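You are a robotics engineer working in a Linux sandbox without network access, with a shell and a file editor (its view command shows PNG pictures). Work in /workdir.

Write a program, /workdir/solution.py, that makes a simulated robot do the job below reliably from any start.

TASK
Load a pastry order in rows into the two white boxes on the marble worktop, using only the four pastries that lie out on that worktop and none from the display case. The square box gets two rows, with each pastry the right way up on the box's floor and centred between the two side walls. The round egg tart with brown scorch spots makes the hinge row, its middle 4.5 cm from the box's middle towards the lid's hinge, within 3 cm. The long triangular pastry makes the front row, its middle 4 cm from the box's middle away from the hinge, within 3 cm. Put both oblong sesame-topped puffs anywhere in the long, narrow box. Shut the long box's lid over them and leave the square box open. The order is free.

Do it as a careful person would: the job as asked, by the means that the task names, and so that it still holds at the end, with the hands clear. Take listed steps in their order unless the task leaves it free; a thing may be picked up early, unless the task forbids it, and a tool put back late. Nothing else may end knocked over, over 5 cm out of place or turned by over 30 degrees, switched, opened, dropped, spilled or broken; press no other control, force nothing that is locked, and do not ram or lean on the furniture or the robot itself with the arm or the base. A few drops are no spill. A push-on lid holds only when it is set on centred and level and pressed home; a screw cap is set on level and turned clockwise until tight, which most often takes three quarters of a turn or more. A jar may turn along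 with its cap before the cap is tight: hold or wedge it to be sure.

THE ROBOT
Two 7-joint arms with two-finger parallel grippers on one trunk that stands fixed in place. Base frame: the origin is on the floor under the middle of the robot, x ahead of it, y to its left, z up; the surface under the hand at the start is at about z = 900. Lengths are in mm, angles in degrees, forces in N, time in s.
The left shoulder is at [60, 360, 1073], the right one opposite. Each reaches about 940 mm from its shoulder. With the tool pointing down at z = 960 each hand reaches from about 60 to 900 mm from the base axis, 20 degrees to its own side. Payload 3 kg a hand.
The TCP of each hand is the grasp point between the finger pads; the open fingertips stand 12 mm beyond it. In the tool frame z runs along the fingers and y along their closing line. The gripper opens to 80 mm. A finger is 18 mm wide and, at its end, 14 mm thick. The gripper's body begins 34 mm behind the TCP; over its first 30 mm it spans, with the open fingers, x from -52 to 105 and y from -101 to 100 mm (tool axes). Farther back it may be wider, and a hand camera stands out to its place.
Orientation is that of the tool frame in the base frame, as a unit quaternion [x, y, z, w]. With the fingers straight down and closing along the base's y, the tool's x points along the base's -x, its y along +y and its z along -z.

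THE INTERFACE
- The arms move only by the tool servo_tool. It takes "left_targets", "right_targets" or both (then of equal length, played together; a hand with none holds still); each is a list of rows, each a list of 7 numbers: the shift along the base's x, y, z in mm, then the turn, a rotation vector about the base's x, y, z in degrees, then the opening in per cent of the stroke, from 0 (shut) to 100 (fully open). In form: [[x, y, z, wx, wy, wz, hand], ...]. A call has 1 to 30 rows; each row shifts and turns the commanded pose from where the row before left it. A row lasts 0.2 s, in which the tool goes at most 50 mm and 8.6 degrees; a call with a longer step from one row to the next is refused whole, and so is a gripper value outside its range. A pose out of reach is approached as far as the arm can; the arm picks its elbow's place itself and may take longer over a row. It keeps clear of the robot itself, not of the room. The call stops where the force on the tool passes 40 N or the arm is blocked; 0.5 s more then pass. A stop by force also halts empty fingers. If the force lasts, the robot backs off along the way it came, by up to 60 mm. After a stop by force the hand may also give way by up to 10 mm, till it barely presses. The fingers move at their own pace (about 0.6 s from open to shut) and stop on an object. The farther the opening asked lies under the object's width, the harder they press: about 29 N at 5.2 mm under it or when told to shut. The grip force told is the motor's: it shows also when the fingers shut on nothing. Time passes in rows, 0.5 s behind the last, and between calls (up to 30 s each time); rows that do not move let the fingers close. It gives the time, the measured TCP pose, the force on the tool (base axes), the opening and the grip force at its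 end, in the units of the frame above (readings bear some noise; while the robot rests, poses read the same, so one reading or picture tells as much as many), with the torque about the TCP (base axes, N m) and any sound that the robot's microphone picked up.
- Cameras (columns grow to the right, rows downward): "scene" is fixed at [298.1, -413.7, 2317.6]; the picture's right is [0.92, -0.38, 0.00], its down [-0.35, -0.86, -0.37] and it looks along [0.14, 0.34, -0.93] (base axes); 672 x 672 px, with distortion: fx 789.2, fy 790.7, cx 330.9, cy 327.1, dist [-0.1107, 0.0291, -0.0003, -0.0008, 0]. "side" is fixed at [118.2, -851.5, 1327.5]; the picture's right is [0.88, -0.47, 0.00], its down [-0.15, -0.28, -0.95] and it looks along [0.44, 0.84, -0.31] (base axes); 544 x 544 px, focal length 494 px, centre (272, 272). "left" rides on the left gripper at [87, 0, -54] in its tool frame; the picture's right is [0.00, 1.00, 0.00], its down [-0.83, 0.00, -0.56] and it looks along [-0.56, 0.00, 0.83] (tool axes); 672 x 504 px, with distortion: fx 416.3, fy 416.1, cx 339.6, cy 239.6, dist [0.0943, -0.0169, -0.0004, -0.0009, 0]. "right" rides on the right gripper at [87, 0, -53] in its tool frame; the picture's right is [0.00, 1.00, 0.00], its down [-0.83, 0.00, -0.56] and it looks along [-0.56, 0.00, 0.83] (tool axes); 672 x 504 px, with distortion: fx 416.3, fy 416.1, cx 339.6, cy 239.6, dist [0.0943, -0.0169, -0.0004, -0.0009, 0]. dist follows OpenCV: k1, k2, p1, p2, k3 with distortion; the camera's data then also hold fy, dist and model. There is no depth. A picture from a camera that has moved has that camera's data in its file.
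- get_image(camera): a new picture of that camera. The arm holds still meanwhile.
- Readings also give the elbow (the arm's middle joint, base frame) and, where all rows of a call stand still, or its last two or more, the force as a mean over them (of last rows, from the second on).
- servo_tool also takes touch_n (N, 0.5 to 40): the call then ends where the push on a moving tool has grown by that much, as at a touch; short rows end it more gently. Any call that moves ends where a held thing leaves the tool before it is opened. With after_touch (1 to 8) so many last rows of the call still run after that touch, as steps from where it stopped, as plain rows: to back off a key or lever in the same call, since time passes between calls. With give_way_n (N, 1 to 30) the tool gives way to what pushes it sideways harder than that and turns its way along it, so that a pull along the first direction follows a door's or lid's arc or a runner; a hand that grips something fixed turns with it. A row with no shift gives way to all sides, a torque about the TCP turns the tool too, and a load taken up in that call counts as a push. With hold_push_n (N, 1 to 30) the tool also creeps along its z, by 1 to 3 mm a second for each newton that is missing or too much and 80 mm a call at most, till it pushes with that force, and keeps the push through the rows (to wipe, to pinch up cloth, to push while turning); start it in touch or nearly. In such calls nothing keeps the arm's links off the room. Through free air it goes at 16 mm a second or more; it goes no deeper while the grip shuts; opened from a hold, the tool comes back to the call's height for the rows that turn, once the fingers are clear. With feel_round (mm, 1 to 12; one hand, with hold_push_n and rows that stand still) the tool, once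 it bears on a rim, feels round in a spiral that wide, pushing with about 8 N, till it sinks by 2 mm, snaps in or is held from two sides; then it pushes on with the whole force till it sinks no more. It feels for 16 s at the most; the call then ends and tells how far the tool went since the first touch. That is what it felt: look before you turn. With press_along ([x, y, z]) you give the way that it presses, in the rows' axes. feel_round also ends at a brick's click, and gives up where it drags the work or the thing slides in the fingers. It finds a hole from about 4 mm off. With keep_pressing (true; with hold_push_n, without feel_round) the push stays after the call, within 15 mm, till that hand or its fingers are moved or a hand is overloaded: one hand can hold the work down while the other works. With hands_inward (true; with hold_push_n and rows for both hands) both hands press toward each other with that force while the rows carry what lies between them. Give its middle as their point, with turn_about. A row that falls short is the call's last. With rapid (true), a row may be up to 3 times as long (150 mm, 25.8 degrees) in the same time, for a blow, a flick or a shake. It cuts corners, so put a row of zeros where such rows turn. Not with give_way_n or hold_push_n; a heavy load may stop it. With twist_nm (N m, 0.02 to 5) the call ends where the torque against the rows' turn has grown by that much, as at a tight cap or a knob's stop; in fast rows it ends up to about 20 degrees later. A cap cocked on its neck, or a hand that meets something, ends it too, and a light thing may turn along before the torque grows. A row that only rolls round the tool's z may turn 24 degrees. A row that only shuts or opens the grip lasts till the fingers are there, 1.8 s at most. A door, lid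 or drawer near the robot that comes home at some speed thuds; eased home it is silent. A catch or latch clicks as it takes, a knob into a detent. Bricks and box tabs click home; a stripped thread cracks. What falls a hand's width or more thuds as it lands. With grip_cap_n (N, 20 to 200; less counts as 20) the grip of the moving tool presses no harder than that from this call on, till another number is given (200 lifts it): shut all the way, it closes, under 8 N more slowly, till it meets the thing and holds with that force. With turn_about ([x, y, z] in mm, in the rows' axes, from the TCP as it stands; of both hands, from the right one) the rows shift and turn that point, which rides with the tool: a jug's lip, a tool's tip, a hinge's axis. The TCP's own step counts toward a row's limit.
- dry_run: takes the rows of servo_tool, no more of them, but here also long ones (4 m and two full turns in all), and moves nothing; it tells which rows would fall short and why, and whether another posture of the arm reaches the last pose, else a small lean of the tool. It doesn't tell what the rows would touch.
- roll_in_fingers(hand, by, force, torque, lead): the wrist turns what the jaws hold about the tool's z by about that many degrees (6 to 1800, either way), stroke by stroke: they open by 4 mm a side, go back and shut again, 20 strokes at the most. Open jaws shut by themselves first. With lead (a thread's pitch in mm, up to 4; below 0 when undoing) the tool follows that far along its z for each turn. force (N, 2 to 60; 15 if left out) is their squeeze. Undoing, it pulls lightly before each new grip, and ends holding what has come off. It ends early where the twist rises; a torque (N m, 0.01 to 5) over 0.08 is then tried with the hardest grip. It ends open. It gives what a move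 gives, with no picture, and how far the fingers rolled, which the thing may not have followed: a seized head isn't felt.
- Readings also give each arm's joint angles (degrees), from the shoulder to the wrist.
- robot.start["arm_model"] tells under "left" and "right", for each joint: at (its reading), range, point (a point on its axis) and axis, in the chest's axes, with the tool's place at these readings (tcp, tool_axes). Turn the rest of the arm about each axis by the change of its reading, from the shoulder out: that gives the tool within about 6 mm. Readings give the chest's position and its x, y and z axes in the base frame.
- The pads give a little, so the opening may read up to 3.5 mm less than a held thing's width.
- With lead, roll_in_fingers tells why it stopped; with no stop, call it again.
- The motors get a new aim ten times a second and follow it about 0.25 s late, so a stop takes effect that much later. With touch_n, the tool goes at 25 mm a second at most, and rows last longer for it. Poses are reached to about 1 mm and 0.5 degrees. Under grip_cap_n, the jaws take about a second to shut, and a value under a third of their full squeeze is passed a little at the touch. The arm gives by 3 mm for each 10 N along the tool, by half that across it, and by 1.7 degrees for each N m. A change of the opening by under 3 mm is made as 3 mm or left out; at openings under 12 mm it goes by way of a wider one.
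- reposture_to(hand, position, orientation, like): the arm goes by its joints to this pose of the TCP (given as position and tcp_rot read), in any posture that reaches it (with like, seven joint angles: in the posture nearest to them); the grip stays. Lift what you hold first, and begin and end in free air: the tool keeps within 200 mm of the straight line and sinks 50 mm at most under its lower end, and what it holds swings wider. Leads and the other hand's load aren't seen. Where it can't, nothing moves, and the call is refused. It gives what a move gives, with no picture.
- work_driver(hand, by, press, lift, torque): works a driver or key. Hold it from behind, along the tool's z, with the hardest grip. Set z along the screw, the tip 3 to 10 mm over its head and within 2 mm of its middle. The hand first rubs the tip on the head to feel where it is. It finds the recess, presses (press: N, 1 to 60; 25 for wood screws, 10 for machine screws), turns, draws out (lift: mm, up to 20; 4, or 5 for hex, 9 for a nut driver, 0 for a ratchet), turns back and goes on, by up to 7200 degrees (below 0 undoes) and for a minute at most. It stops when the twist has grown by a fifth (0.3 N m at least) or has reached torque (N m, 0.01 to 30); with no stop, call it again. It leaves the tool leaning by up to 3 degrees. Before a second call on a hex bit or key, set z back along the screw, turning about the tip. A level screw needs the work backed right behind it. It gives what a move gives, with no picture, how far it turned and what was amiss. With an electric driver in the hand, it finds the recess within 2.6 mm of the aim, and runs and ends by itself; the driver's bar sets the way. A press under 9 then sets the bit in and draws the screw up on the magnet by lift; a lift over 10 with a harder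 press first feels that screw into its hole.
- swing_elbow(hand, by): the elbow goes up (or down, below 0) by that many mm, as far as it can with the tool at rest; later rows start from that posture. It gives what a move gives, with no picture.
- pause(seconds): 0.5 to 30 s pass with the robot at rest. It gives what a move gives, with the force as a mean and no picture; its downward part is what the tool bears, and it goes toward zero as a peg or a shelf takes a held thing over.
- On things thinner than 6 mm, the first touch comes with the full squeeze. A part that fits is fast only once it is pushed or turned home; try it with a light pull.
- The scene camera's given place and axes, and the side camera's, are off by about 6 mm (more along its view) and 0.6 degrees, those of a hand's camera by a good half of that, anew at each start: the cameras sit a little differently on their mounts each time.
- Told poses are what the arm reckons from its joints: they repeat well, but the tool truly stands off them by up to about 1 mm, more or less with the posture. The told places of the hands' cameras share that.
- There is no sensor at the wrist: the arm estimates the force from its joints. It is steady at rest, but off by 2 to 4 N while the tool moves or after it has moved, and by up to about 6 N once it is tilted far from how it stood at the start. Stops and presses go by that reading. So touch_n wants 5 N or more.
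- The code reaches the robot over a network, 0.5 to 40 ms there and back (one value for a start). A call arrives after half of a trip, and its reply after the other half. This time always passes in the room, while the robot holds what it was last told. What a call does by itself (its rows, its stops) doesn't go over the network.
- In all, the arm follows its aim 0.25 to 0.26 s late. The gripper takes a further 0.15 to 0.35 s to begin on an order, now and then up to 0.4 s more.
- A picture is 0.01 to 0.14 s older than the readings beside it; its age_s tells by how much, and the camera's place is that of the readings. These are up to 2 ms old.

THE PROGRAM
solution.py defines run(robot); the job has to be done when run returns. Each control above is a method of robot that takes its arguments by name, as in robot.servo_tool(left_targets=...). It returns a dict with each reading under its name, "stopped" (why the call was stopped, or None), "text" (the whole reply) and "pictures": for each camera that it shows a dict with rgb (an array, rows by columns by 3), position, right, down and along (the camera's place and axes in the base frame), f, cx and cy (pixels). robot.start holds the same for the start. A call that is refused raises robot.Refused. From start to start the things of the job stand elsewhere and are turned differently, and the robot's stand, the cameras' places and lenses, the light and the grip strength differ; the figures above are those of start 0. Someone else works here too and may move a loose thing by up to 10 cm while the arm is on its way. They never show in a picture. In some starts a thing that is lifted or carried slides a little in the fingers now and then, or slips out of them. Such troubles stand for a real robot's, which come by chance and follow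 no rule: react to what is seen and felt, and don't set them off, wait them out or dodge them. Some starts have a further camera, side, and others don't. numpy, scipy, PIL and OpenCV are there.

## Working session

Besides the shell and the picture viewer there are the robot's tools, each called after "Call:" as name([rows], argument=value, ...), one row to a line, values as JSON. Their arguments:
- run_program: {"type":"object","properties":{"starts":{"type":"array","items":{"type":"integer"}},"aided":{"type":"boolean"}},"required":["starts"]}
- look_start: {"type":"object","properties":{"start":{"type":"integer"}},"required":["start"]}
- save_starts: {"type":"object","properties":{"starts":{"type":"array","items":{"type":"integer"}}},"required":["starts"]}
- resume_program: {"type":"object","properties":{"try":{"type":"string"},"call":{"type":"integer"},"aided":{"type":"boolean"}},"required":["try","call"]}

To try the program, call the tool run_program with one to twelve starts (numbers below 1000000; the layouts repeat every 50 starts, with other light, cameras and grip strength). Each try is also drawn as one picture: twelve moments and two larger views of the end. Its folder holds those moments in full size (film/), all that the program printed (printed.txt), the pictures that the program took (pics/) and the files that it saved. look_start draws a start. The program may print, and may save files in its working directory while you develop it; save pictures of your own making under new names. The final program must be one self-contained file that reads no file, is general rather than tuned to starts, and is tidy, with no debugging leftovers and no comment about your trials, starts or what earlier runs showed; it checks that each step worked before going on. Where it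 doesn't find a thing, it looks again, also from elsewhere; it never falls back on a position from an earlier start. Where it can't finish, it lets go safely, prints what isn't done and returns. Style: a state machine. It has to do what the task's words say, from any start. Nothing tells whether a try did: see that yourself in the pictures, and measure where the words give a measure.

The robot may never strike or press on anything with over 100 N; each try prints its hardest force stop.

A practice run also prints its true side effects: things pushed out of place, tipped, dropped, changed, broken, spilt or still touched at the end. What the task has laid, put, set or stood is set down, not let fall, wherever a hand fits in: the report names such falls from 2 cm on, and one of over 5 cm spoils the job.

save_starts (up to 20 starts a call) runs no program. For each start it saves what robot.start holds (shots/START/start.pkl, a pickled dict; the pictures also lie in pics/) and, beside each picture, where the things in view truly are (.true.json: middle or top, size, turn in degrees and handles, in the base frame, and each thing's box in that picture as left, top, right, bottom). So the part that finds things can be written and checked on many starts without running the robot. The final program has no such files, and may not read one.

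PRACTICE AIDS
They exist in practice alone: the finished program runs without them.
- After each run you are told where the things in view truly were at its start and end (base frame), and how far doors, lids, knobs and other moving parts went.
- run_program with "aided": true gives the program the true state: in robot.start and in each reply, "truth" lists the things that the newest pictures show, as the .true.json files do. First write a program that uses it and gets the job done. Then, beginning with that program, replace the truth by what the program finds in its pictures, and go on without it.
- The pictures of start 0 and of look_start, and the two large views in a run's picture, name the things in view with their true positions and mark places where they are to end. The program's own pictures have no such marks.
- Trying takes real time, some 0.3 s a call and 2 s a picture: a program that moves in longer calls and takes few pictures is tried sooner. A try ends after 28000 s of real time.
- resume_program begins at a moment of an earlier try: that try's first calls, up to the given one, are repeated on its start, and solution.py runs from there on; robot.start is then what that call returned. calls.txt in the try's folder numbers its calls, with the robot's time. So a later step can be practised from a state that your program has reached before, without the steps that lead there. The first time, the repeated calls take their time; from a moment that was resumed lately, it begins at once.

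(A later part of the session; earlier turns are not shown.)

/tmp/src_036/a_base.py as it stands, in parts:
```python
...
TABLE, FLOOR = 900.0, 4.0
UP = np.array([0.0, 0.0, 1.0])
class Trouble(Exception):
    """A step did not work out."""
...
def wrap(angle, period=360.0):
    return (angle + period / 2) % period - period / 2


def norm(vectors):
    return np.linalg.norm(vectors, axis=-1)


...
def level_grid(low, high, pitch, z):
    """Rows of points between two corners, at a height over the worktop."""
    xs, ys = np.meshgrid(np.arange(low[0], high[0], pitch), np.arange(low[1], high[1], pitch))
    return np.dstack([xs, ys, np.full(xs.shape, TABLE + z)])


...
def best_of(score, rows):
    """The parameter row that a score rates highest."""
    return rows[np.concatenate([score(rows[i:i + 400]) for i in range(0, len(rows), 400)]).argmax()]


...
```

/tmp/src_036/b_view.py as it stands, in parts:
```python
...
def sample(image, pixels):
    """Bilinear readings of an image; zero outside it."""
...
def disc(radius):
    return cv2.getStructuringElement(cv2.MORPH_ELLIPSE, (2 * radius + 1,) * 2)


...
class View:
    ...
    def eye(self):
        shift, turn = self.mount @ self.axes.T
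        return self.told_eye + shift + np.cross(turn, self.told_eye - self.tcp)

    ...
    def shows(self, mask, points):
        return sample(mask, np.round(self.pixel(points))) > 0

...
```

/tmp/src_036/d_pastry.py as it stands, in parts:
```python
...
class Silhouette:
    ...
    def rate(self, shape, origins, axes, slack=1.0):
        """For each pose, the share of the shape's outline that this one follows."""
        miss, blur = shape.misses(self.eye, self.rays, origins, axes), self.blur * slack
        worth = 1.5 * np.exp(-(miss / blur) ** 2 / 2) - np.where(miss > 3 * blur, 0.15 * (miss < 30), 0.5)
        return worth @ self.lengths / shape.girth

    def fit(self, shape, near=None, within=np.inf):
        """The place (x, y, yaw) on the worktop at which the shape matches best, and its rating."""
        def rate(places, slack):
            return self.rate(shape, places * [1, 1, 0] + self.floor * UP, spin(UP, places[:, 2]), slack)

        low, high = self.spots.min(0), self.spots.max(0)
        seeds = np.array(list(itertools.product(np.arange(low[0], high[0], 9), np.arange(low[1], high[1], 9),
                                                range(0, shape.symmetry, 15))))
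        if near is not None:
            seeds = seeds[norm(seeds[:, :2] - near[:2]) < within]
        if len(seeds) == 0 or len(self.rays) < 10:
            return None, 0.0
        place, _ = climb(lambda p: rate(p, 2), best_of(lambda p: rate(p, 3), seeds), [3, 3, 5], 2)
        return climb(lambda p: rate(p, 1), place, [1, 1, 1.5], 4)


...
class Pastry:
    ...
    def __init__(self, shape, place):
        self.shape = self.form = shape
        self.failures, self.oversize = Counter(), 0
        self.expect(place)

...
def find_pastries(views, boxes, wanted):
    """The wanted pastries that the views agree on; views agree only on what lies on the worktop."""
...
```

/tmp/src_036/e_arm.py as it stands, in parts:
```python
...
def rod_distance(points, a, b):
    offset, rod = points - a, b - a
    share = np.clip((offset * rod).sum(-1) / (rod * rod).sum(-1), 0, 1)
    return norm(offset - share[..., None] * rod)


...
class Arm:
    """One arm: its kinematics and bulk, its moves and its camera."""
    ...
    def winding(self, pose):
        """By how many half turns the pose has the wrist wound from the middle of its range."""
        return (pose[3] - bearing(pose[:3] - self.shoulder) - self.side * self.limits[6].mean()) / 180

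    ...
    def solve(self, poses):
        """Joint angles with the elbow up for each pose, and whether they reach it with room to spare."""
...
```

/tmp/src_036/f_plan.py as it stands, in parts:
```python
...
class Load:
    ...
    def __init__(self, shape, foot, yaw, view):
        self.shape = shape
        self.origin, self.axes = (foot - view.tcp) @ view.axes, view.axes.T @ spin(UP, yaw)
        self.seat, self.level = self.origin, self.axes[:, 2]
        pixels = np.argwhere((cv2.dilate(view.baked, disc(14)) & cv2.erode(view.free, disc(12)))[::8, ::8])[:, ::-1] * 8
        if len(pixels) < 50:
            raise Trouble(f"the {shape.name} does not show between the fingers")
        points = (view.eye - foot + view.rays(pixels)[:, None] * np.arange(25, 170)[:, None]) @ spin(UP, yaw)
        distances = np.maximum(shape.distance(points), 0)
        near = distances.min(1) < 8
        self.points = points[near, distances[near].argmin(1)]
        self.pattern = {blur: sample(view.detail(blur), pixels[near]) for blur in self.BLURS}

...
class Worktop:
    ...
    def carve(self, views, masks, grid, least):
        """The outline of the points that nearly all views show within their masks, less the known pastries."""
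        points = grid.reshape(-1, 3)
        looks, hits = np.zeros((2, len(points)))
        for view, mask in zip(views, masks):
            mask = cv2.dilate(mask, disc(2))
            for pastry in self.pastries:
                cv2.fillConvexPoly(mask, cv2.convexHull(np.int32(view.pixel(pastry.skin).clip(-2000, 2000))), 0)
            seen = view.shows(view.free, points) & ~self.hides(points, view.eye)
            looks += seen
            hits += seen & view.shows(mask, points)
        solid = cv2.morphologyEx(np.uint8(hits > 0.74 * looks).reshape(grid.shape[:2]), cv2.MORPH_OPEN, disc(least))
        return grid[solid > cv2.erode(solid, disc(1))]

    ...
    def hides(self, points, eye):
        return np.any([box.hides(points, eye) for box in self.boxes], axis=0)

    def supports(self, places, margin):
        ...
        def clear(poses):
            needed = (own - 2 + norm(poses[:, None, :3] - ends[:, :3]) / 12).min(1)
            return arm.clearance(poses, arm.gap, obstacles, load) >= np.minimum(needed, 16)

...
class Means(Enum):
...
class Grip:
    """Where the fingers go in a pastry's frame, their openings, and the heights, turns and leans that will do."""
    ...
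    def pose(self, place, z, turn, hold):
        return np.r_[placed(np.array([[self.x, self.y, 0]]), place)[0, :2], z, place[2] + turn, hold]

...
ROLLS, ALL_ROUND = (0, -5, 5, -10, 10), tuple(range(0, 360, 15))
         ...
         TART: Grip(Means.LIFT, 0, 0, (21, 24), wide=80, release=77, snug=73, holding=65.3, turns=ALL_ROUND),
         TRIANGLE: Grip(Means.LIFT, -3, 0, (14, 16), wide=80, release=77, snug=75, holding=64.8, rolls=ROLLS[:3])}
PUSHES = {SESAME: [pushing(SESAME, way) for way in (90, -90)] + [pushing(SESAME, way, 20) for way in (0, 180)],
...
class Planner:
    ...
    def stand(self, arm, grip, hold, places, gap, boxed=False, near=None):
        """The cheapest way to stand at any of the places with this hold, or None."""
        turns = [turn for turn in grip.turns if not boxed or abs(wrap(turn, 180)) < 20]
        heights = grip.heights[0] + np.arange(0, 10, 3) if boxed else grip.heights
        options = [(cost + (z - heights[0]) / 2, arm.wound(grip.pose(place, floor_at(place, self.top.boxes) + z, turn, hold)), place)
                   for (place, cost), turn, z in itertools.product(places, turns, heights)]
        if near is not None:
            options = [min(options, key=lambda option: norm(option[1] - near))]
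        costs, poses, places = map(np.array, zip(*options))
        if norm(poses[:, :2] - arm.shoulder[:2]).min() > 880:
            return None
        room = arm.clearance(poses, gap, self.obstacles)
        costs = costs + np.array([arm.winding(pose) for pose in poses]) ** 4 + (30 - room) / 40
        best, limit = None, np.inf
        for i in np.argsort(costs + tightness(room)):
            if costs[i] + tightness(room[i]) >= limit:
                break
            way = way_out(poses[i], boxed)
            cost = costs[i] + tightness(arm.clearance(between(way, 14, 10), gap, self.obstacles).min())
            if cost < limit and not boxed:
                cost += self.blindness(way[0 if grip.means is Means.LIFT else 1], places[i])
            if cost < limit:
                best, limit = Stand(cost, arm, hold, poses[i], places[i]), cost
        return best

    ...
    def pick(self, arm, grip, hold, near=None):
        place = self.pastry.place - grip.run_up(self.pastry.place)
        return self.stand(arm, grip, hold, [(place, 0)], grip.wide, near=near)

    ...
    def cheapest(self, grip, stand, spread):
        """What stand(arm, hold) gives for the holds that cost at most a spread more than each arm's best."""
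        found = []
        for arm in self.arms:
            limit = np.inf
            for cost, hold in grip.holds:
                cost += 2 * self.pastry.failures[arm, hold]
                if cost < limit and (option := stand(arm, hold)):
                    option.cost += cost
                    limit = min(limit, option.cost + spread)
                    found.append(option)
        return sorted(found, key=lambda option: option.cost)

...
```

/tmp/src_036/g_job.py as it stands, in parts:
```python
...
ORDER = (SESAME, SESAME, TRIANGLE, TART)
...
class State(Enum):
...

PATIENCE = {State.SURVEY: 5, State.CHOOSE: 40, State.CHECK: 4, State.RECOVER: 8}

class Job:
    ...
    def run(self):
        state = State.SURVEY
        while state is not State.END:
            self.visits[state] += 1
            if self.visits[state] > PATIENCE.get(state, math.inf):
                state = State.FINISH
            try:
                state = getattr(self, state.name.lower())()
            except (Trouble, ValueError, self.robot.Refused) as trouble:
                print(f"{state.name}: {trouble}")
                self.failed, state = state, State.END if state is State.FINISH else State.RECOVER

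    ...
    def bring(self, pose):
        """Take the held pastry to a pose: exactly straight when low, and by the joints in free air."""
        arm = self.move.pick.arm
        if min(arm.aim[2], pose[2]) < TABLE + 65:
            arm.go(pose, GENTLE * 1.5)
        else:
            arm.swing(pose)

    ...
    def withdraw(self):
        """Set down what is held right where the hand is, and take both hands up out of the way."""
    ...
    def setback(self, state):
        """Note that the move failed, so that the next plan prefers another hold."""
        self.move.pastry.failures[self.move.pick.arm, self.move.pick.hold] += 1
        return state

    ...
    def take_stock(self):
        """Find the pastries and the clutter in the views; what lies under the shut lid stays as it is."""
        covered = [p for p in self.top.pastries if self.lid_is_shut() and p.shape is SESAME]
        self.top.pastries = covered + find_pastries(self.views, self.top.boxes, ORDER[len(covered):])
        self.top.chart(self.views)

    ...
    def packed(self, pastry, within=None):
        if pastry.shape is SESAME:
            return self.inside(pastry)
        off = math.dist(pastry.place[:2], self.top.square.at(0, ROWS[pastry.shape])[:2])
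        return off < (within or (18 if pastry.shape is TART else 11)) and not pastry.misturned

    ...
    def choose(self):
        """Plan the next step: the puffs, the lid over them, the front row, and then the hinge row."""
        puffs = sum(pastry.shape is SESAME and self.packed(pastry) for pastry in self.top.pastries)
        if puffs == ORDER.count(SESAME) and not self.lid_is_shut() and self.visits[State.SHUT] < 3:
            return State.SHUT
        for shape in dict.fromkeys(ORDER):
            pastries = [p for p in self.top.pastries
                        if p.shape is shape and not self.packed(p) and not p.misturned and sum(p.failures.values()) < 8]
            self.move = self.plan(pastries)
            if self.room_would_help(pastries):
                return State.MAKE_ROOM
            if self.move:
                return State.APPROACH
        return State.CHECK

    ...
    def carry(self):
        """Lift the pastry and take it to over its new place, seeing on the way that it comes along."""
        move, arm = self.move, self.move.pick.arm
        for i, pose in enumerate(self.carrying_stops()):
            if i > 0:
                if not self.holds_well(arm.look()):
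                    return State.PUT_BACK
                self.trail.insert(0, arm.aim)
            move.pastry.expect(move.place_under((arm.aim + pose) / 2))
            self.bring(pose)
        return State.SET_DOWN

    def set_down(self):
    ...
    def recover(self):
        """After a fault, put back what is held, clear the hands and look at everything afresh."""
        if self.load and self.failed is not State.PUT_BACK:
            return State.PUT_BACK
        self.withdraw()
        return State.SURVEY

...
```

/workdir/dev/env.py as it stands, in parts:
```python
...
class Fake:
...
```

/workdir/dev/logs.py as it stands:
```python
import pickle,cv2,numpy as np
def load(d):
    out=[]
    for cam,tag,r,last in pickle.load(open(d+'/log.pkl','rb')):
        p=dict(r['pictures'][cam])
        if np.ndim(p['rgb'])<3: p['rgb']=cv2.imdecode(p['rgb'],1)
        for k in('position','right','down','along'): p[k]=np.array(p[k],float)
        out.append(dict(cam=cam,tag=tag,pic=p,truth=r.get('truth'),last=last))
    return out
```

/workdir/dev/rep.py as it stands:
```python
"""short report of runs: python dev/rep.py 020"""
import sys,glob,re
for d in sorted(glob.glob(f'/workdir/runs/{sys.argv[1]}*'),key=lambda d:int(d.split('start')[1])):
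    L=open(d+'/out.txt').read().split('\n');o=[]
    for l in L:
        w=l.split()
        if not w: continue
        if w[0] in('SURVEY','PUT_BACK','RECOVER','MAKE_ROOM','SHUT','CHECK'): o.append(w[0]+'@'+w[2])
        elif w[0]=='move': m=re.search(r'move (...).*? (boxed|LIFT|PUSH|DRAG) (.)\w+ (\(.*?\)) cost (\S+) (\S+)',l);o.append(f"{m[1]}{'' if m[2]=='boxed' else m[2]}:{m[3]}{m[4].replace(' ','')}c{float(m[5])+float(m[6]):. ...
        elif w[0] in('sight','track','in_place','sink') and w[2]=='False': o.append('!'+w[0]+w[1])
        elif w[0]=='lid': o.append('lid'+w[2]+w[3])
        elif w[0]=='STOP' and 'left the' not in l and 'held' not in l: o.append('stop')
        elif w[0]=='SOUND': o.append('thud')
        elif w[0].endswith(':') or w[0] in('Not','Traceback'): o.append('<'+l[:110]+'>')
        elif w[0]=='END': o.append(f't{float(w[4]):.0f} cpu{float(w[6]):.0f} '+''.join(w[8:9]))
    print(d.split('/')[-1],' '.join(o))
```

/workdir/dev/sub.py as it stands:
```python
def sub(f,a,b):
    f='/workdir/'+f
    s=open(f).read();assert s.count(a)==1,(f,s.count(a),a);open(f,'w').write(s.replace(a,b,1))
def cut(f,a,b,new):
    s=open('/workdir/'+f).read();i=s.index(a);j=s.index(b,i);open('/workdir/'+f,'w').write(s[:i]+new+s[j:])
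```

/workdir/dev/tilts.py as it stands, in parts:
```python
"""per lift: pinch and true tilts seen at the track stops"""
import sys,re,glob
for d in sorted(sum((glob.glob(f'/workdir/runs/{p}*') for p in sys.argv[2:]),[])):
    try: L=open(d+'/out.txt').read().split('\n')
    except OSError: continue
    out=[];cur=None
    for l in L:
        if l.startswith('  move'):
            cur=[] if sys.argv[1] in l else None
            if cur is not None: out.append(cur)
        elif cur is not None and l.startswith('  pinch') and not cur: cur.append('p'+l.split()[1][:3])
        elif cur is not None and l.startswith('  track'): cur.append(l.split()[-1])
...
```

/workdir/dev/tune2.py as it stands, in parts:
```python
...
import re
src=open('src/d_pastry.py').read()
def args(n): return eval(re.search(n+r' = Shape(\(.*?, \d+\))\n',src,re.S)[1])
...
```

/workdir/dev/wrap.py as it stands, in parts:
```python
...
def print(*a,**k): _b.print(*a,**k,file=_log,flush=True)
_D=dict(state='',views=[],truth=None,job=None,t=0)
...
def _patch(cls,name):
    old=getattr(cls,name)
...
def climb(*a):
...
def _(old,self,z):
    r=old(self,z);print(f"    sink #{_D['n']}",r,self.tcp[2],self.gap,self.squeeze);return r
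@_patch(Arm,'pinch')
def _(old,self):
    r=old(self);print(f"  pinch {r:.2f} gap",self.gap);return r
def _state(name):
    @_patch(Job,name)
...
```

```bash
cd /workdir
python - <<'E'
import sys; sys.path.insert(0,'dev')
from sub import *
# sighting: several starts
cut('src/d_pastry.py','''        low, high = self.spots.min(0), self.spots.max(0)''','''        return climb(lambda p: rate(p, 1), place''','''        spots = level_grid(self.spots.min(0), self.spots.max(0), 9, -TABLE).reshape(-1, 3)
        if near is not None:
            spots = spots[norm((spots - near)[:, :2]) < within]
        if len(spots) == 0 or len(self.rays) < 10:
            return None, 0.0
        seeds = spots + np.arange(0, shape.symmetry, 15)[:, None, None] * UP
        starts = [best_of(lambda p: rate(p, 3), np.vstack(seeds[i:i + 4])) for i in range(0, len(seeds), 4)]
        place, _ = max((climb(lambda p: rate(p, 2), start, [3, 3, 5], 2) for start in [*starts, near] if start is not None),
                       key=lambda fit: fit[1])
''')
sub('src/d_pastry.py','self.failures, self.oversize = Counter(), 0','self.failures, self.oversize = [], 0')
# clutter hides
sub('src/f_plan.py','''        return np.any([box.hides(points, eye) for box in self.boxes], axis=0)
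''','''        """Which of the points of one thing the boxes or the clutter hide from the eye."""
        near = self.clutter[rod_distance(self.clutter, points.mean(0), eye) < 100]
        return np.any([*(box.hides(points, eye) for box in self.boxes), *(rod_distance(near[:, None], points, eye) < 11)], axis=0)
''')
sub('src/f_plan.py','''            seen = view.shows(view.free, points) & ~self.hides(points, view.eye)''','''            seen = view.shows(view.free, points) & ~self.square.hides(points, view.eye) & ~self.long.hides(points, view.eye)''')
sub('src/f_plan.py','''        pixels = np.argwhere((cv2.dilate(view.baked, disc(14)) & cv2.erode(view.free, disc(12)))[::8, ::8])[:, ::-1] * 8
        if len(pixels) < 50:
            raise Trouble(f"the {shape.name} does not show between the fingers")
''','''        pixels = np.argwhere(cv2.erode(view.free, disc(12))[::8, ::8])[:, ::-1] * 8
''')
sub('src/f_plan.py','''        near = distances.min(1) < 8
''','''        near = (distances.min(1) < 8) & (sample(cv2.dilate(view.baked, disc(14)), pixels) > 0)
        if near.sum() < 50:
            raise Trouble(f"the {shape.name} does not show between the fingers")
''')
sub('src/f_plan.py','''TRIANGLE: Grip(Means.LIFT, -3, 0, (14, 16), wide=80, release=77, snug=75, holding=64.8, rolls=ROLLS[:3])}''','''TRIANGLE: Grip(Means.LIFT, -6, 0, (14, 16), wide=80, release=77, snug=75, holding=64.8, turns=(3.5, 183.5), rolls=ROLLS[:3])}''')
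sub('src/f_plan.py','''        costs = costs + np.array([arm.winding(pose) for pose in poses]) ** 4 + (30 - room) / 40
''','''        costs = costs + np.array([arm.winding(pose) for pose in poses]) ** 4 + (30 - room) / 40
        costs += sum(abs(poses[:, 3] - failed.pose[3]) < 40 for failed in self.pastry.failures if failed.arm is arm and not boxed)
''')
sub('src/f_plan.py','''cost += 2 * self.pastry.failures[arm, hold]''','''cost += 2 * sum(failed.arm is arm and failed.hold == hold for failed in self.pastry.failures)''')
sub('src/g_job.py','''self.move.pastry.failures[self.move.pick.arm, self.move.pick.hold] += 1''','''self.move.pastry.failures.append(self.move.pick)''')
sub('src/g_job.py','''            pastries = [p for p in self.top.pastries
                        if p.shape is shape and not self.packed(p) and not p.misturned and sum(p.failures.values()) < 8]''','''            pastries = [p for p in self.top.pastries if p.shape is shape and not self.packed(p) and not p.misturned and len(p.failures) < 12]''')
sub('src/g_job.py','State.CHOOSE: 40','State.CHOOSE: 50')
sub('src/g_job.py','''            except (Trouble, ValueError, self.robot.Refused) as trouble:''','''            except Exception as trouble:  # Whatever went wrong, the hands must still let go and come clear.''')
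sub('src/g_job.py','''        self.top.pastries = covered + find_pastries(self.views, self.top.boxes, ORDER[len(covered):])
''','''        found = find_pastries(self.views, self.top.boxes, ORDER[len(covered):])
        for pastry, known in itertools.product(found, self.top.pastries):
            if norm(pastry.foot - known.foot) < 30:
                pastry.failures = known.failures
        self.top.pastries = covered + found
''')
sub('src/g_job.py','''        self.withdraw()
        return State.SURVEY''','''        self.withdraw()
        return self.setback(State.SURVEY) if self.move else State.SURVEY''')
sub('src/g_job.py','''            self.bring(pose)
        return self.setback(State.RELEASE)''','''            self.bring(pose)
        move.pastry.oversize -= 0.6 * (move.pastry.oversize > -2)
        return self.setback(State.RELEASE)''')
# dev wrapper: force profile + tracebacks
sub('dev/wrap.py','''    r=old(self,z);print(f"    sink #{_D['n']}",r,self.tcp[2],self.gap,self.squeeze);return r''','''    _D['fz']=[];r=old(self,z);print(f"    sink #{_D['n']}",r,self.tcp[2],self.gap,self.squeeze,'peak',round(max(_D['fz'])-_D['fz'][0],1));return r
@_patch(Arm,'step_down')
def _(old,self,s):
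    f=_D.setdefault('fz',[]);f+=[self.support]*(not f);old(self,s);f.append(self.support)''')
sub('dev/wrap.py','''        r=old(self)
        if name=='choose\'''','''        try: r=old(self)
        except Trouble: raise
        except Exception: print(_tb.format_exc());raise
        if name=='choose\'''')
E
grep -n "failures" src/*.py dev/*.py | cut -c1-170; dev/mk ''; cat dev/t_sight.py | head -40
```

```text
src/d_pastry.py:109:        self.failures, self.oversize = [], 0
src/f_plan.py:327:        costs += sum(abs(poses[:, 3] - failed.pose[3]) < 40 for failed in self.pastry.failures if failed.arm is arm and not boxed)
src/f_plan.py:359:                cost += 2 * sum(failed.arm is arm and failed.hold == hold for failed in self.pastry.failures)
src/g_job.py:142:        self.move.pastry.failures.append(self.move.pick)
src/g_job.py:201:                pastry.failures = known.failures
src/g_job.py:290:            pastries = [p for p in self.top.pastries if p.shape is shape and not self.packed(p) and not p.misturned and len(p.failures) < 12]
src/g_job.py:376:            moved = rise and move.boxed and not self.confirm_box(box, view, 0.16) and not move.pastry.failures
undefined {'trouble', 'tocsr', 'col'} unused set() long [1616]
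built
"""rating and error of Silhouette.fit near the truth on logged views: python dev/t_sight.py RUN.."""
exec(open('/workdir/dev/env.py').read())
def tw(v,s):
    w=Worktop()
    for b,n in zip(w.boxes,('four-tart box','long puff box')):
        T=[t for t in v.truth if t['name']==n]
        b.place=np.array([*T[0].get('centre',T[0].get('top'))[:2],T[0]['yaw']],float) if T else tplace(s,n)[0]
        b.lid=([t['now'] for t in v.truth if t['name']==n+' lid']+[b.lid])[0]
    return w
if __name__=='__main__':
  R={}
  for d in sys.argv[1:]:
    s=int(d.split('start')[1])%50
    for n,l in runviews(d).items():
        if l.tag not in('locate','check','approach','measure') or n>640: continue
        v=l();w=tw(v,s);S=silhouettes(v,w.boxes)
        for k,name in NAMES.items():
            for t in v.truth:
                if t['name']!=name or t.get('tilt',0)>5: continue
                p=np.array([*t['centre'][:2],t['yaw']],float);sk=placed(k.skin,p)
                if (v.shows(v.free,sk)&~w.hides(sk,v.eye)).mean()<0.6: continue
                f=max([x.fit(k,p,25) for x in S]+[(None,0)],key=lambda f:f[1])
                R.setdefault((k.name[:3],floor_at(p,w.boxes)>901),[]).append((f[1],norm((f[0]-p)[:2]) if f[0] is not None else 99,d,n))
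  for k,r in sorted(R.items()):
    a=np.array([x[:2] for x in r]);print(k,len(r),'rating',np.percentile(a[:,0],[0,5,25,50]),'err',np.percentile(a[a[:,0]>0.35,1],[50,90,100]),[(x[2][-2:],x[3],round(x[0],2)) for x in sorted(r)[:3]])
```

```bash
cd /workdir && export OMP_NUM_THREADS=1 OPENBLAS_NUM_THREADS=1; python - <<'E'
import sys; sys.path.insert(0,'dev')
from sub import *
sub('src/d_pastry.py','9, -TABLE).reshape(-1, 3)','9, 0).reshape(-1, 3) * [1, 1, 0]')
sub('src/g_job.py','''            pastries = [p for p in self.top.pastries if p.shape is shape and not self.packed(p) and not p.misturned and len(p.failures) < 12]''','''            pastries = [p for p in self.top.pastries
                        if p.shape is shape and not self.packed(p) and not p.misturned and len(p.failures) < 12]''')
E
dev/mk ''; cat dev/plans.py; (time python dev/t_sight.py 040_start26 040_start24) 2>&1 | cut -c1-200
```

```text
undefined {'tocsr', 'trouble', 'col'} unused set() long []
built
exec(open('dev/env.py').read())
def desc(w,t):
    ob=w.obstacles(t.pastry);r=[t.pick.arm.clearance(q.pose[None],g,ob)[0] for q,g in((t.pick,t.grip.wide),(t.put,t.grip.release))]
    k='' if t.boxed else ' '+t.grip.means.name
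    if k: k+=str(round(norm((t.put.place-t.pastry.place)[:2])))
    return f"{t.pastry.shape.name[:3]}{k} {t.pick.arm.hand[0]}{t.pick.hold[0]}{'/%d'%t.pick.hold[1] if t.pick.hold[1] else ''} c{t.cost:.0f}"+(f"({r[0]:.0f},{r[1]:.0f})" if t.cost>14 else '')
def simulate(s,w):
    o=[];t0=time.time();job=Job(Fake(s));job.top=w
    for a in job.arms: a.aim=a.lookout(45)
    def go(arm,goal,gap,tag,load=None,without=None,park=True):
        for a in job.arms:
            if park and a is not arm and norm(a.aim-a.lookout(45))>20: go(a,a.lookout(45),a.gap,'park',park=False)
        arm.gap=gap;t=time.time()
        try:
            R=w.route(arm,arm.aim,goal,w.obstacles(without),load)
            if load and (R[:,2].max()>1030 or len(R)>4 or not all(w.supports(p,-20) for p in R[1:-1])): o.append(f'[{tag} n{len(R)} z{R[:,2].max():.0f} sup{all(w.supports(p,-20) for p in R[1:-1]):d}]')
        except Trouble: o.append(f'NOWAY {tag}')
        if time.time()-t>8: o.append(f'slow {tag} {time.time()-t:.0f}')
        arm.aim=goal
    def look(points,d):
        arm,pose=w.viewpoint(job.arms,points,d,[],TABLE);go(arm,pose,arm.gap,'look')
    try:
      for _ in range(14):
        st=job.choose();job.visits[st]+=1
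        if st is State.SHUT:
            arm,P=plan_shutting(w,job.arms);go(arm,P[0],80,'shut');w.long.lid=0;arm.aim=shifted(P[-1],50*UP)
        elif st is State.MAKE_ROOM:
            o.append('ROOM');arm,P=plan_drawing(w,job.arms);go(arm,P[0],80,'room');w.move_box(w.square,w.square.forward(DRAW));arm.aim=shifted(P[-1],50*UP)
        elif st is State.APPROACH:
            m=job.move;arm=m.pick.arm;n=m.pastry.shape.name[:3]
            if m.cost>14 or not m.boxed and not job.inside(m.pastry): o.append(desc(w,m))
            go(arm,way_out(m.pick.pose)[2],80,'to '+n)
            if m.grip.means is Means.LIFT:
                L=Load.__new__(Load);L.shape=m.pastry.shape;A=tool_axes(m.pick.pose);L.origin=(m.pastry.foot-m.pick.pose[:3])@A;L.axes=A.T@spin(UP,m.pastry.place[2])
                go(arm,way_out(m.put.pose,m.boxed)[2],m.grip.holding,'carry '+n,L,m.pastry)
            m.pastry.place=m.put.place;arm.aim=way_out(m.put.pose,job.inside(m.pastry))[2];arm.gap=m.grip.release;look(m.pastry.skin,(200,260))
        else: break
    except Trouble as e: o.append(f'TROUBLE {e}')
    return ' | '.join(o)+f" {[p.shape.name for p in w.pastries if not job.packed(p)] or ''} {round(time.time()-t0)}"
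if __name__=='__main__':
  for s in map(int,sys.argv[1:]): print(s,simulate(s,world(s)[0]),flush=True)
('egg', False) 14 rating [0.47 0.47 0.51 0.6 ] err [2.17 3.24 4.81] [('26', 357, 0.47), ('26', 407, 0.47), ('26', 360, 0.51)]
('ses', False) 18 rating [0.49 0.54 0.79 0.97] err [2.39 4.11 5.55] [('24', 86, 0.49), ('26', 75, 0.55), ('26', 80, 0.65)]
('ses', True) 6 rating [0.67 0.69 0.75 0.82] err [2.21 2.8  2.86] [('24', 220, 0.67), ('24', 158, 0.74), ('24', 220, 0.76)]
('tri', False) 28 rating [0.56 0.62 0.77 0.84] err [ 1.26  2.05 13.56] [('26', 626, 0.56), ('26', 75, 0.59), ('24', 99, 0.67)]
('tri', True) 4 rating [0.5  0.5  0.51 0.67] err [1.06 1.28 1.3 ] [('24', 338, 0.5), ('24', 336, 0.52), ('24', 349, 0.81)]

real	0m5.139s
user	0m5.021s
sys	0m0.120s
```

```bash
cd /workdir && export OMP_NUM_THREADS=1 OPENBLAS_NUM_THREADS=1; grep -n "def world" -A14 dev/env.py | cut -c1-220; (python dev/plans.py $(seq 0 2 39) > /tmp/p0.txt 2>&1 &  python dev/plans.py $(seq 1 2 39) > /tmp/p1.txt 2>&1; wait); sort -n /tmp/p0.txt /tmp/p1.txt | grep -v "^[0-9]*   *[0-9]*$" | cut -c1-200
```

```text
22:def world(s):
23-    w=Worktop();w.square.place=tplace(s,'four-tart box')[0];w.long.place=tplace(s,'long puff box')[0]
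24-    w.pastries=[Pastry(k,p) for k,n in NAMES.items() for p in tplace(s,n)]
25-    a=wrap(tplace(s,'curry puff')[0][2]+90,180);w.find_wall=lambda v:(a,(w.feet@heading(a)).min()+520);w.chart([])
26-    for p in tplace(s,'tongs'): w.clutter=np.vstack([w.clutter,placed(np.array([(x,y,z) for x in range(-135,136,10) for y in(-22,0,22) for z in(15,30)],float),p)])
27-    r=Fake(s);return w,[Arm(r,h) for h in HANDS]
28-import pickle
29-def runviews(d):
30-    """views of a run with the dev wrapper, by call number"""
31-    d=d if '/' in d else '/workdir/runs/'+d
32-    L=pickle.load(open(d+'/views.pkl','rb'));F=sorted((f for f in glob.glob(d+'/pics/*.png') if '/000_' not in f),key=lambda f:int(f.split('/')[-1].split('_')[0]))
33-    out={}
34-    if len(F)!=len(L): print('pics',len(F),'views',len(L))
35-    for l,f in zip(L,F):
36-        out[l['n']]=Lazy(l,f)
Still running in the background as job /tmp/bash_jobs.1000/41b6902a3a47 (pid 3695).
```

```bash
sort -n /tmp/p0.txt /tmp/p1.txt | sed 's/\[carry [a-z]* n[0-9]* z[0-9]* sup1\]//g; s/| *|/|/g; s/| *|/|/g' | grep "c[2-9][0-9]\|NOWAY\|TROUBLE\|'\|sup0\|slow" | cut -c1-200; wc -l /tmp/p0.txt /tmp/p1.txt
```

```text
4 ses LIFT70 r0 c11 | tri DRAG280 r-33 c22(20,26)  41
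  20 /tmp/p0.txt
  20 /tmp/p1.txt
  40 total
```

Call:
run_program(starts=[24,26,4], aided=true)

```text
start 24: the program ran to its end; ended at 552 s after 435 calls; force stops 0; side effects: none; picture: runs/046_start24/film.png
truly, at the start (base frame, mm): portuguese egg tart middle [756.0, 519.0, 915.0], turned 128.0 degrees; four-tart box top [639.0, 261.0, 901.0], turned -94.0 degrees; curry puff middle [533.0, 491.0, 918.0], turned -94.0 degrees; sesame pork puff middle [532.0, -9.0, 919.0], turned -6.0 degrees; long puff box top [693.0, -24.0, 901.0], turned 8.0 degrees; sesame pork puff middle [444.0, -202.0, 919.0], turned -13.0 degrees; long puff box lid middle [684.0, 33.0, 1008.0], turned to 98.0 degrees (shut 0.0, open 115.0); four-tart box middle [639.0, 261.0, 925.0], turned -94.0 degrees; four-tart box lid middle [770.0, 251.0, 1038.0], turned to 115.0 degrees (shut 0.0, open 115.0); long puff box middle [693.0, -24.0, 926.0], turned 8.0 degrees; tongs middle [589.0, -363.0, 915.0], turned -4.0 degrees
truly, at the end (base frame, mm): portuguese egg tart middle [683.0, 257.0, 919.0], turned 52.0 degrees; four-tart box top [639.0, 261.0, 901.0], turned -94.0 degrees; curry puff middle [600.0, 263.0, 922.0], turned 86.0 degrees; sesame pork puff middle [728.0, -21.0, 923.0], turned 100.0 degrees; sesame pork puff middle [654.0, -31.0, 923.0], turned 97.0 degrees; long puff box lid middle [694.0, -30.0, 952.0], turned to -0.0 degrees (shut 0.0, open 115.0)
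truly, parts that move: long puff box lid turns from 0 (shut) to 115 (open) degrees: 98 at the start, -0 to 98 on the way, -0 at the end; four-tart box lid turns from 0 (shut) to 115 (open) degrees: 115 at the start, 115 to 115 on the way, 115 at the end

start 26: the program ran to its end; ended at 583 s after 457 calls; force stops 0; side effects: none; picture: runs/046_start26/film.png
truly, at the start (base frame, mm): portuguese egg tart middle [533.0, 499.0, 915.0], turned -132.0 degrees; four-tart box top [557.0, 60.0, 901.0], turned 118.0 degrees; curry puff middle [454.0, 364.0, 918.0], turned -95.0 degrees; sesame pork puff middle [436.0, -128.0, 919.0], turned 40.0 degrees; long puff box top [589.0, -243.0, 901.0], turned -57.0 degrees; sesame pork puff middle [363.0, -264.0, 919.0], turned -116.0 degrees; long puff box lid middle [637.0, -212.0, 1008.0], turned to 98.0 degrees (shut 0.0, open 115.0); four-tart box lid middle [442.0, -2.0, 1038.0], turned to 115.0 degrees (shut 0.0, open 115.0); long puff box middle [589.0, -243.0, 926.0], turned -57.0 degrees; four-tart box middle [557.0, 60.0, 925.0], turned 118.0 degrees; tongs middle [513.0, -520.0, 915.0], turned -5.0 degrees
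truly, at the end (base frame, mm): portuguese egg tart middle [517.0, 38.0, 919.0], turned 102.0 degrees; four-tart box top [557.0, 60.0, 901.0], turned 118.0 degrees; curry puff middle [589.0, 77.0, 922.0], turned -61.0 degrees; sesame pork puff middle [608.0, -275.0, 923.0], turned 33.0 degrees; sesame pork puff middle [568.0, -211.0, 923.0], turned 32.0 degrees; long puff box lid middle [584.0, -246.0, 952.0], turned to -0.0 degrees (shut 0.0, open 115.0)
truly, parts that move: long puff box lid turns from 0 (shut) to 115 (open) degrees: 98 at the start, -0 to 98 on the way, -0 at the end; four-tart box lid turns from 0 (shut) to 115 (open) degrees: 115 at the start, 115 to 115 on the way, 115 at the end

start 4: the program ran to its end; ended at 832 s after 652 calls; force stops 1, the hardest at 40 N; side effects: none; picture: runs/046_start4/film.png
truly, at the start (base frame, mm): portuguese egg tart middle [537.0, 525.0, 915.0], turned -122.0 degrees; four-tart box top [624.0, 257.0, 901.0], turned 87.0 degrees; curry puff middle [476.0, 307.0, 918.0], turned -93.0 degrees; sesame pork puff middle [595.0, 102.0, 919.0], turned 91.0 degrees; long puff box top [624.0, -159.0, 901.0], turned 179.0 degrees; sesame pork puff middle [438.0, 10.0, 919.0], turned 112.0 degrees; long puff box lid middle [623.0, -216.0, 1008.0], turned to 98.0 degrees (shut 0.0, open 115.0); four-tart box lid middle [493.0, 264.0, 1038.0], turned to 115.0 degrees (shut 0.0, open 115.0); long puff box middle [624.0, -159.0, 926.0], turned 179.0 degrees; four-tart box middle [624.0, 257.0, 925.0], turned 87.0 degrees; tongs middle [588.0, -324.0, 915.0], turned -3.0 degrees
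truly, at the end (base frame, mm): portuguese egg tart middle [581.0, 257.0, 919.0], turned 112.0 degrees; four-tart box top [625.0, 254.0, 901.0], turned 86.0 degrees; curry puff middle [661.0, 251.0, 922.0], turned -94.0 degrees; sesame pork puff middle [661.0, -163.0, 923.0], turned 88.0 degrees; sesame pork puff middle [589.0, -157.0, 923.0], turned -94.0 degrees; long puff box lid middle [625.0, -154.0, 952.0], turned to -0.0 degrees (shut 0.0, open 115.0)
truly, parts that move: long puff box lid turns from 0 (shut) to 115 (open) degrees: 98 at the start, -0 to 98 on the way, -0 at the end; four-tart box lid turns from 0 (shut) to 115 (open) degrees: 115 at the start, 115 to 115 on the way, 115 at the end
```

```bash
cd /workdir && python dev/rep.py 046; python dev/tilts.py triang 046; grep -h "sink" runs/046*/out.txt | awk '{printf "%s:%s:%s ", $3,$5,$8}'
```

```text
046_start4 SURVEY@0 ses:l(-13,0)c8 ses:l(-18,5)c12 !track#147 PUT_BACK@147 ses:l(-18,0)c9 sesLIFT:r(0,0)c1 ses:l(-13,0)c8 SHUT@355 thud lid1[-0.0] triDRAG:l(-33,0)c10 stop triDRAG:l(-33,0)c9 tri:l(0,0)c6 triPUSH:l(-13,0)c13 egg:l(-13,0)c5 CHECK@636 t832 cpu115 498
046_start24 SURVEY@0 ses:r(-13,0)c8 ses:r(-18,0)c8 SHUT@225 lid1[-0.0] tri:l(0,0)c6 tri:l(-5,0)c7 triPUSH:l(-5,0)c1 egg:l(-9,0)c4 CHECK@420 t552 cpu63 507
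046_start26 SURVEY@0 ses:l(-13,0)c10 ses:r(-18,0)c10 SHUT@240 thud lid1[-0.0] tri:r(-13,0)c10 triPUSH:r(-13,0)c13 egg:l(-18,0)c7 CHECK@441 t583 cpu63 515
046_24 p2.9 0 0 0 0 0 0
046_26 p2.5 0 0 0 0 0
046_4 p1.5 0 0 0 0 0 0
True:42.5:6.0 True:42.5:6.2 True:65.9:9.6 True:66.2:8.8 True:42.8:5.7 True:42.8:7.8 True:66.4:8.6 True:66.4:5.5 True:42.7:6.1 True:41.3:7.2 True:42.7:6.0 True:42.5:6.1 True:66.2:8.2 True:66.0:6.5 
```

```bash
cd /workdir && n=$(grep -n "STOP" runs/046_start4/out.txt | grep -v "left the tool" | head -1 | cut -d: -f1); sed -n "$((n-12)),$((n+28))p" runs/046_start4/out.txt | sed 's/  */ /g' | cut -c1-170
```

```text
 lid #407 1 [-0.0] err [ 0.8 -1.2 -0.2] z 901 tilt 0
CHOOSE call 407 t=550
 move triangular pastry DRAG left (-33, 0) cost 7.4 3.0 [474.6 306.9 266.8] -> [448.1 434.2 266.8] cpu 9
APPROACH call 407 t=550
 ~413 r [350, -650, 1360, -45, 13, 0] n 5 top 1360 off 0.6 0.2 20s gap 79.4 sq 0.1
 ~419 l [448, 319, 1008, -33, -33, 0] n 5 top 1272 off 0.6 0.2 9s gap 79.4 sq 0.1
 sight #422 tri True 0.80 [474.5 307. 266.4] err [-1.5 -0. -0.6] z 918 tilt 0 
 >423 l [467, 307, 974, -34, -33, 0] off 0.7 0.1 el 13 F [1.1 1.8 2. ] gap 16.1 sq 0.0
 sight #424 tri True 0.70 [474.2 307.5 266.6] err [-1.8 0.5 -0.4] z 918 tilt 0 
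 >425 l [466, 308, 974, -33, -33, 0] off 0.8 0.2 el 13 F [1.1 1.6 1.8] gap 16.1 sq 0.0
SLIDE call 425 t=584
 >426 l [466, 308, 955, -33, -33, 0] off 0.5 0.2 el 18 F [1. 1.1 1.4] gap 16.1 sq 0.0
 STOP stopped (left hand): the force on the tool passed its limit at 40 N (the readings are from
 >448 l [440, 435, 943, -33, -33, 0] off 2.0 0.2 el 47 F [1.8 1. 0. ] gap 16.1 sq 0.1
 >449 l [440, 435, 943, -33, -33, 0] off 2.1 0.2 el 47 F [1.7 1. 0. ] gap 16.1 sq 0.1
 >450 l [440, 435, 943, -33, -33, 0] off 0.5 0.3 el 46 F [0.5 1. 1. ] gap 16.1 sq 0.1
RELEASE call 450 t=609
 >451 l [440, 435, 973, -33, -33, 0] off 0.7 0.3 el 44 F [ 1.3 2.3 -0.5] gap 16.1 sq 0.2
 >452 l [422, 447, 1007, -33, -33, 0] off 0.4 0.3 el 46 F [ 1.1 1.5 -0.3] gap 16.1 sq 0.0
LOCATE call 452 t=611
 ~454 l [387, 462, 1019, -30, -15, 0] n 1 top 1019 off 0.7 0.3 2s gap 16.1 sq 0.0
 sight #457 tri True 0.99 [471.8 331.3 267.3] err [-2.2 0.3 0.3] z 918 tilt 0 
CHOOSE call 457 t=616
 move triangular pastry DRAG left (-33, 0) cost 5.7 3.0 [471.8 331.3 267.3] -> [450.4 429. 267.3] cpu 10
APPROACH call 457 t=616
 ~459 l [445, 343, 1008, -33, -33, 0] n 1 top 1008 off 0.6 0.2 12s gap 79.9 sq 0.0
 sight #462 tri True 0.80 [472.2 331.5 266.9] err [-1.8 0.5 -0.1] z 918 tilt 0 
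 >463 l [464, 332, 974, -33, -33, 0] off 0.3 0.3 el 16 F [0.6 1.4 0.4] gap 16.6 sq 0.0
 sight #464 tri True 0.73 [472.2 331.7 266.6] err [-1.8 0.7 -0.4] z 918 tilt 0 
 >465 l [464, 332, 974, -33, -33, 0] off 0.3 0.2 el 16 F [1.1 1. 0.2] gap 16.6 sq 0.1
SLIDE call 465 t=634
 >466 l [464, 332, 955, -33, -33, 0] off 0.6 0.2 el 21 F [1.2 2. 1.2] gap 16.6 sq 0.1
 >488 l [442, 429, 942, -33, -33, 0] off 0.9 0.3 el 42 F [ 1.3 -0.6 5.2] gap 16.3 sq 0.0
 >489 l [442, 429, 942, -33, -33, 0] off 0.9 0.2 el 42 F [ 1.2 -0.1 5. ] gap 16.3 sq 0.1
RELEASE call 489 t=657
 >490 l [442, 429, 972, -33, -33, 0] off 0.8 0.2 el 39 F [ 1.8 3.4 -0.9] gap 16.6 sq 0.0
 >491 l [424, 441, 1006, -33, -33, 0] off 1.2 0.2 el 40 F [ 2.3 1.6 -0.1] gap 16.6 sq 0.2
LOCATE call 491 t=659
 ~493 l [389, 456, 1019, -30, -15, 0] n 1 top 1019 off 0.1 0.4 2s gap 16.6 sq 0.0
 sight #496 tri True 0.89 [452.9 426. 267.5] err [-1.1 1. 0.5] z 918 tilt 0 
CHOOSE call 496 t=665
```

```bash
cd /workdir && export OMP_NUM_THREADS=1 OPENBLAS_NUM_THREADS=1; sed -n '444,451p;486,490p' runs/046_start4/calls.txt | cut -c1-400; cat > /tmp/chk.py <<'E'
exec(open('/workdir/dev/env.py').read())
arm=Arm(Fake(4),'left');print(arm.limits.T)
print(arm.solve(np.array([[466,308,943,-33,-33,0],[440,435,943,-33,-33,0],[422,447,1007,-33,-33,0]],float)))
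E
python /tmp/chk.py; ls runs/046_start4/film
```

```text
444 599.3 s servo_tool
445 600.5 s pause
446 601.2 s servo_tool
447 601.8 s pause
448 607.4 s servo_tool
449 608.1 s servo_tool
450 608.9 s servo_tool
451 610.0 s servo_tool
486 650.8 s servo_tool
487 651.9 s pause
488 656.5 s servo_tool
489 657.2 s servo_tool
490 658.1 s servo_tool
[[-164.  -99. -164.    6. -164.  -33. -209.]
 [ 164.   99.  164.  174.  164.  179.  119.]]
(array([[  14.23,  -14.3 ,    0.  ,  161.22,   81.72,   10.2 ,  -97.48],
       [ -12.04,  -18.9 ,    0.  ,  164.3 ,   67.54,   24.65, -105.55],
       [ -18.93,  -33.46,    0.  ,  166.54,   48.22,   35.1 ,  -89.42]]), array([ True,  True,  True]))
00_0s.png
01_23s.png
02_64s.png
03_108s.png
04_136s.png
05_193s.png
06_273s.png
07_348s.png
08_432s.png
09_533s.png
10_736s.png
11_832s.png
```

```bash
cd /workdir && dev/mk "
def _run(robot):
    arm=Arm(robot,'left');arm.asked=16;a=arm.aim;g=np.r_[440,435,a[2:]]
    for p in np.linspace(a,g,9)[1:]:
        s=arm.follow(p,GENTLE,14);print('X',arm.tcp,np.array(arm.reply['left_joint angles']),np.array(arm.reply['left_ft_force']),s)
    robot.get_image(camera='scene')
"
```

```text
undefined {'trouble', 'col', 'tocsr'} unused set() long []
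built
```

Call:
resume_program(try="046_start4", call=447, aided=true)

```text
start 4: the program ran to its end; ended at 611 s after 9 calls; force stops 1, the hardest at 40 N; side effects: none; picture: runs/047_start4/film.png
truly, at the start (base frame, mm): portuguese egg tart middle [537.0, 525.0, 915.0], turned -122.0 degrees; four-tart box top [624.0, 257.0, 901.0], turned 87.0 degrees; curry puff middle [476.0, 307.0, 918.0], turned -93.0 degrees; sesame pork puff middle [595.0, 102.0, 919.0], turned 91.0 degrees; long puff box top [624.0, -159.0, 901.0], turned 179.0 degrees; sesame pork puff middle [438.0, 10.0, 919.0], turned 112.0 degrees; long puff box lid middle [623.0, -216.0, 1008.0], turned to 98.0 degrees (shut 0.0, open 115.0); four-tart box lid middle [493.0, 264.0, 1038.0], turned to 115.0 degrees (shut 0.0, open 115.0); long puff box middle [624.0, -159.0, 926.0], turned 179.0 degrees; four-tart box middle [624.0, 257.0, 925.0], turned 87.0 degrees; tongs middle [588.0, -324.0, 915.0], turned -3.0 degrees
truly, at the end (base frame, mm): portuguese egg tart middle [537.0, 525.0, 915.0], turned -122.0 degrees; four-tart box top [625.0, 254.0, 901.0], turned 86.0 degrees; curry puff middle [476.0, 322.0, 918.0], turned -93.0 degrees; sesame pork puff middle [661.0, -163.0, 923.0], turned 88.0 degrees; sesame pork puff middle [589.0, -157.0, 923.0], turned -94.0 degrees; long puff box lid middle [625.0, -154.0, 952.0], turned to -0.0 degrees (shut 0.0, open 115.0); four-tart box lid middle [495.0, 263.0, 1039.0], turned to 115.0 degrees (shut 0.0, open 115.0); four-tart box middle [625.0, 254.0, 925.0], turned 86.0 degrees; tea bag sachet middle [740.0, 612.0, 910.0], turned -94.0 degrees; deep steel pan middle [647.0, 278.0, 713.0], turned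 -93.0 degrees; tea bag sachet middle [744.0, 692.0, 910.0], turned -94.0 degrees; tea bag sachet middle [815.0, 608.0, 910.0], turned -92.0 degrees; wooden tea box middle [782.0, 690.0, 930.0], turned -93.0 degrees
truly, parts that move: long puff box lid turns from 0 (shut) to 115 (open) degrees: 98 at the start, -0 to 98 on the way, -0 at the end; four-tart box lid turns from 0 (shut) to 115 (open) degrees: 115 at the start, 115 to 115 on the way, 115 at the end
```

```bash
cd /workdir && grep "^X" runs/047*/out.txt | sed 's/  */ /g' | cut -c1-330; grep -h -B3 -A2 "passed its limit" runs/029_start4/out.txt | cut -c1-150
```

```text
X [462.9 324.4 945.2] [ 24.3 -16.6 -13.6 163.1 73.9 8.9 -94.7] [2.1 2.8 3.7] None
X [459.4 340.2 945.6] [ 22.2 -17.9 -14.7 164. 71. 10.3 -94.7] [1.7 0.2 4.2] None
X [456. 356.1 945.1] [ 20.2 -18.8 -16.1 164.8 68.7 11.5 -95.4] [1.3 1.1 1.1] None
X [452.7 371.7 944.6] [ 18.2 -19.6 -17.3 165.3 66.3 12.8 -95.9] [0.6 0.9 0.4] None
X [449.4 388.4 945.4] [ 15.7 -20.4 -18.6 165.8 63.2 14.3 -96.2] [2.2 1.3 0.4] None
X [446.5 404.1 945.2] [ 13.5 -20.9 -19.9 165.9 60.7 15.8 -96.8] [1.1 0. 0.5] None
X [442.7 419.6 945. ] [ 11.4 -21.2 -21.3 166. 58.4 17.3 -97.7] [1.4 0.3 0.5] None
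X [439.1 435.1 944.9] [ 9.4 -21.4 -22.6 165.9 56.2 18.7 -98.5] [ 1.4 -0.1 0.5] None
SLIDE call 357 t=492
    >358 l [466, 308, 955, -33, -33, 0] off 0.3 0.1 el 19 F [1.2 1.9 1.5] gap 15.8 sq 0.1
    >379 l [440, 434, 943, -33, -33, 0] off 2.1 0.2 el 48 F [3.  1.1 2.6] gap 15.8 sq 0.0
    STOP stopped in row 1 (left hand): the force on the tool passed its limit at 40 N (the readings
    >380 l [440, 436, 945, -33, -33, 0] off 0.6 0.1 el 48 F [1.2 0.8 3.1] gap 15.6 sq 0.1
SLIDE: the left hand did not get there: stopped in row 1 (left hand): the force on the tool passed its limit at 40 N (the readings are from after the 
RECOVER call 380 t=516
    >383 l [422, 448, 1009, -33, -33, 0] off 0.5 0.0 el 46 F [ 1.9  1.4 -0.8] gap 25.9 sq 0.1
```

```bash
cd /workdir && diff <(head -447 runs/046_start4/calls.txt) <(head -447 runs/047_start4/calls.txt) | head -12; tail -11 runs/047_start4/calls.txt; grep -l "passed its limit" runs/0[2-9]*/out.txt
```

```text
446 601.2 s servo_tool
447 601.8 s pause
448 602.9 s servo_tool
449 604.1 s servo_tool
450 605.3 s servo_tool
451 606.5 s servo_tool
452 607.7 s servo_tool
453 608.9 s servo_tool
454 610.1 s servo_tool
455 611.3 s servo_tool
456 611.3 s get_image
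runs/029_start4/out.txt
runs/046_start4/out.txt
runs/047_start4/out.txt
```

View /workdir/runs/047_start4/film/11_611s.png

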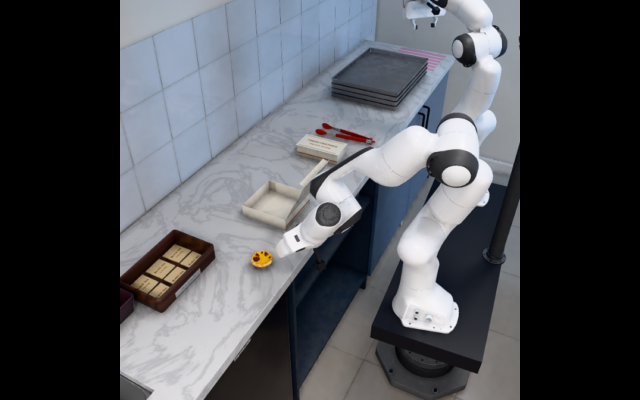

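```bash
cd /workdir && grep -n -B1 -A1 "passed its limit" runs/047_start4/out.txt | cut -c1-200; sed -n '425,447p' runs/046_start4/calls.txt | tr '\n' ';'; grep -n "STOP" runs/046_start4/out.txt | cut -c1-100
```

```text
1:    STOP stopped (left hand): the force on the tool passed its limit at 40 N (the readings are from
2-    >1 l [463, 324, 946, -34, -33, 0] off 0.8 0.1 el 22 F [2.1 2.8 3.7] gap 15.8 sq 0.1
425 584.2 s servo_tool;426 585.5 s servo_tool;427 586.2 s servo_tool;428 586.9 s servo_tool;429 587.6 s servo_tool;430 588.4 s servo_tool;431 589.1 s servo_tool;432 589.8 s servo_tool;433 590.5 s servo_tool;434 591.3 s servo_tool;435 592.0 s servo_tool;436 592.7 s servo_tool;437 593.9 s pause;438 594.6 s servo_tool;439 595.3 s servo_tool;440 596.0 s servo_tool;441 596.8 s servo_tool;442 597.5 s servo_tool;443 598.6 s pause;444 599.3 s servo_tool;445 600.5 s pause;446 601.2 s servo_tool;447 601.8 s pause;197:    STOP stopped (left hand): the force on the tool passed its limit at 40 N (the readings are f
```

```bash
cd /workdir; dev/mk ''; rm -rf /tmp/src_047; cp -r src /tmp/src_047; df -h /workdir | tail -1
```

```text
undefined {'col', 'tocsr', 'trouble'} unused set() long []
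built
/dev/vda        252G  5.3G   76G   7% /
```

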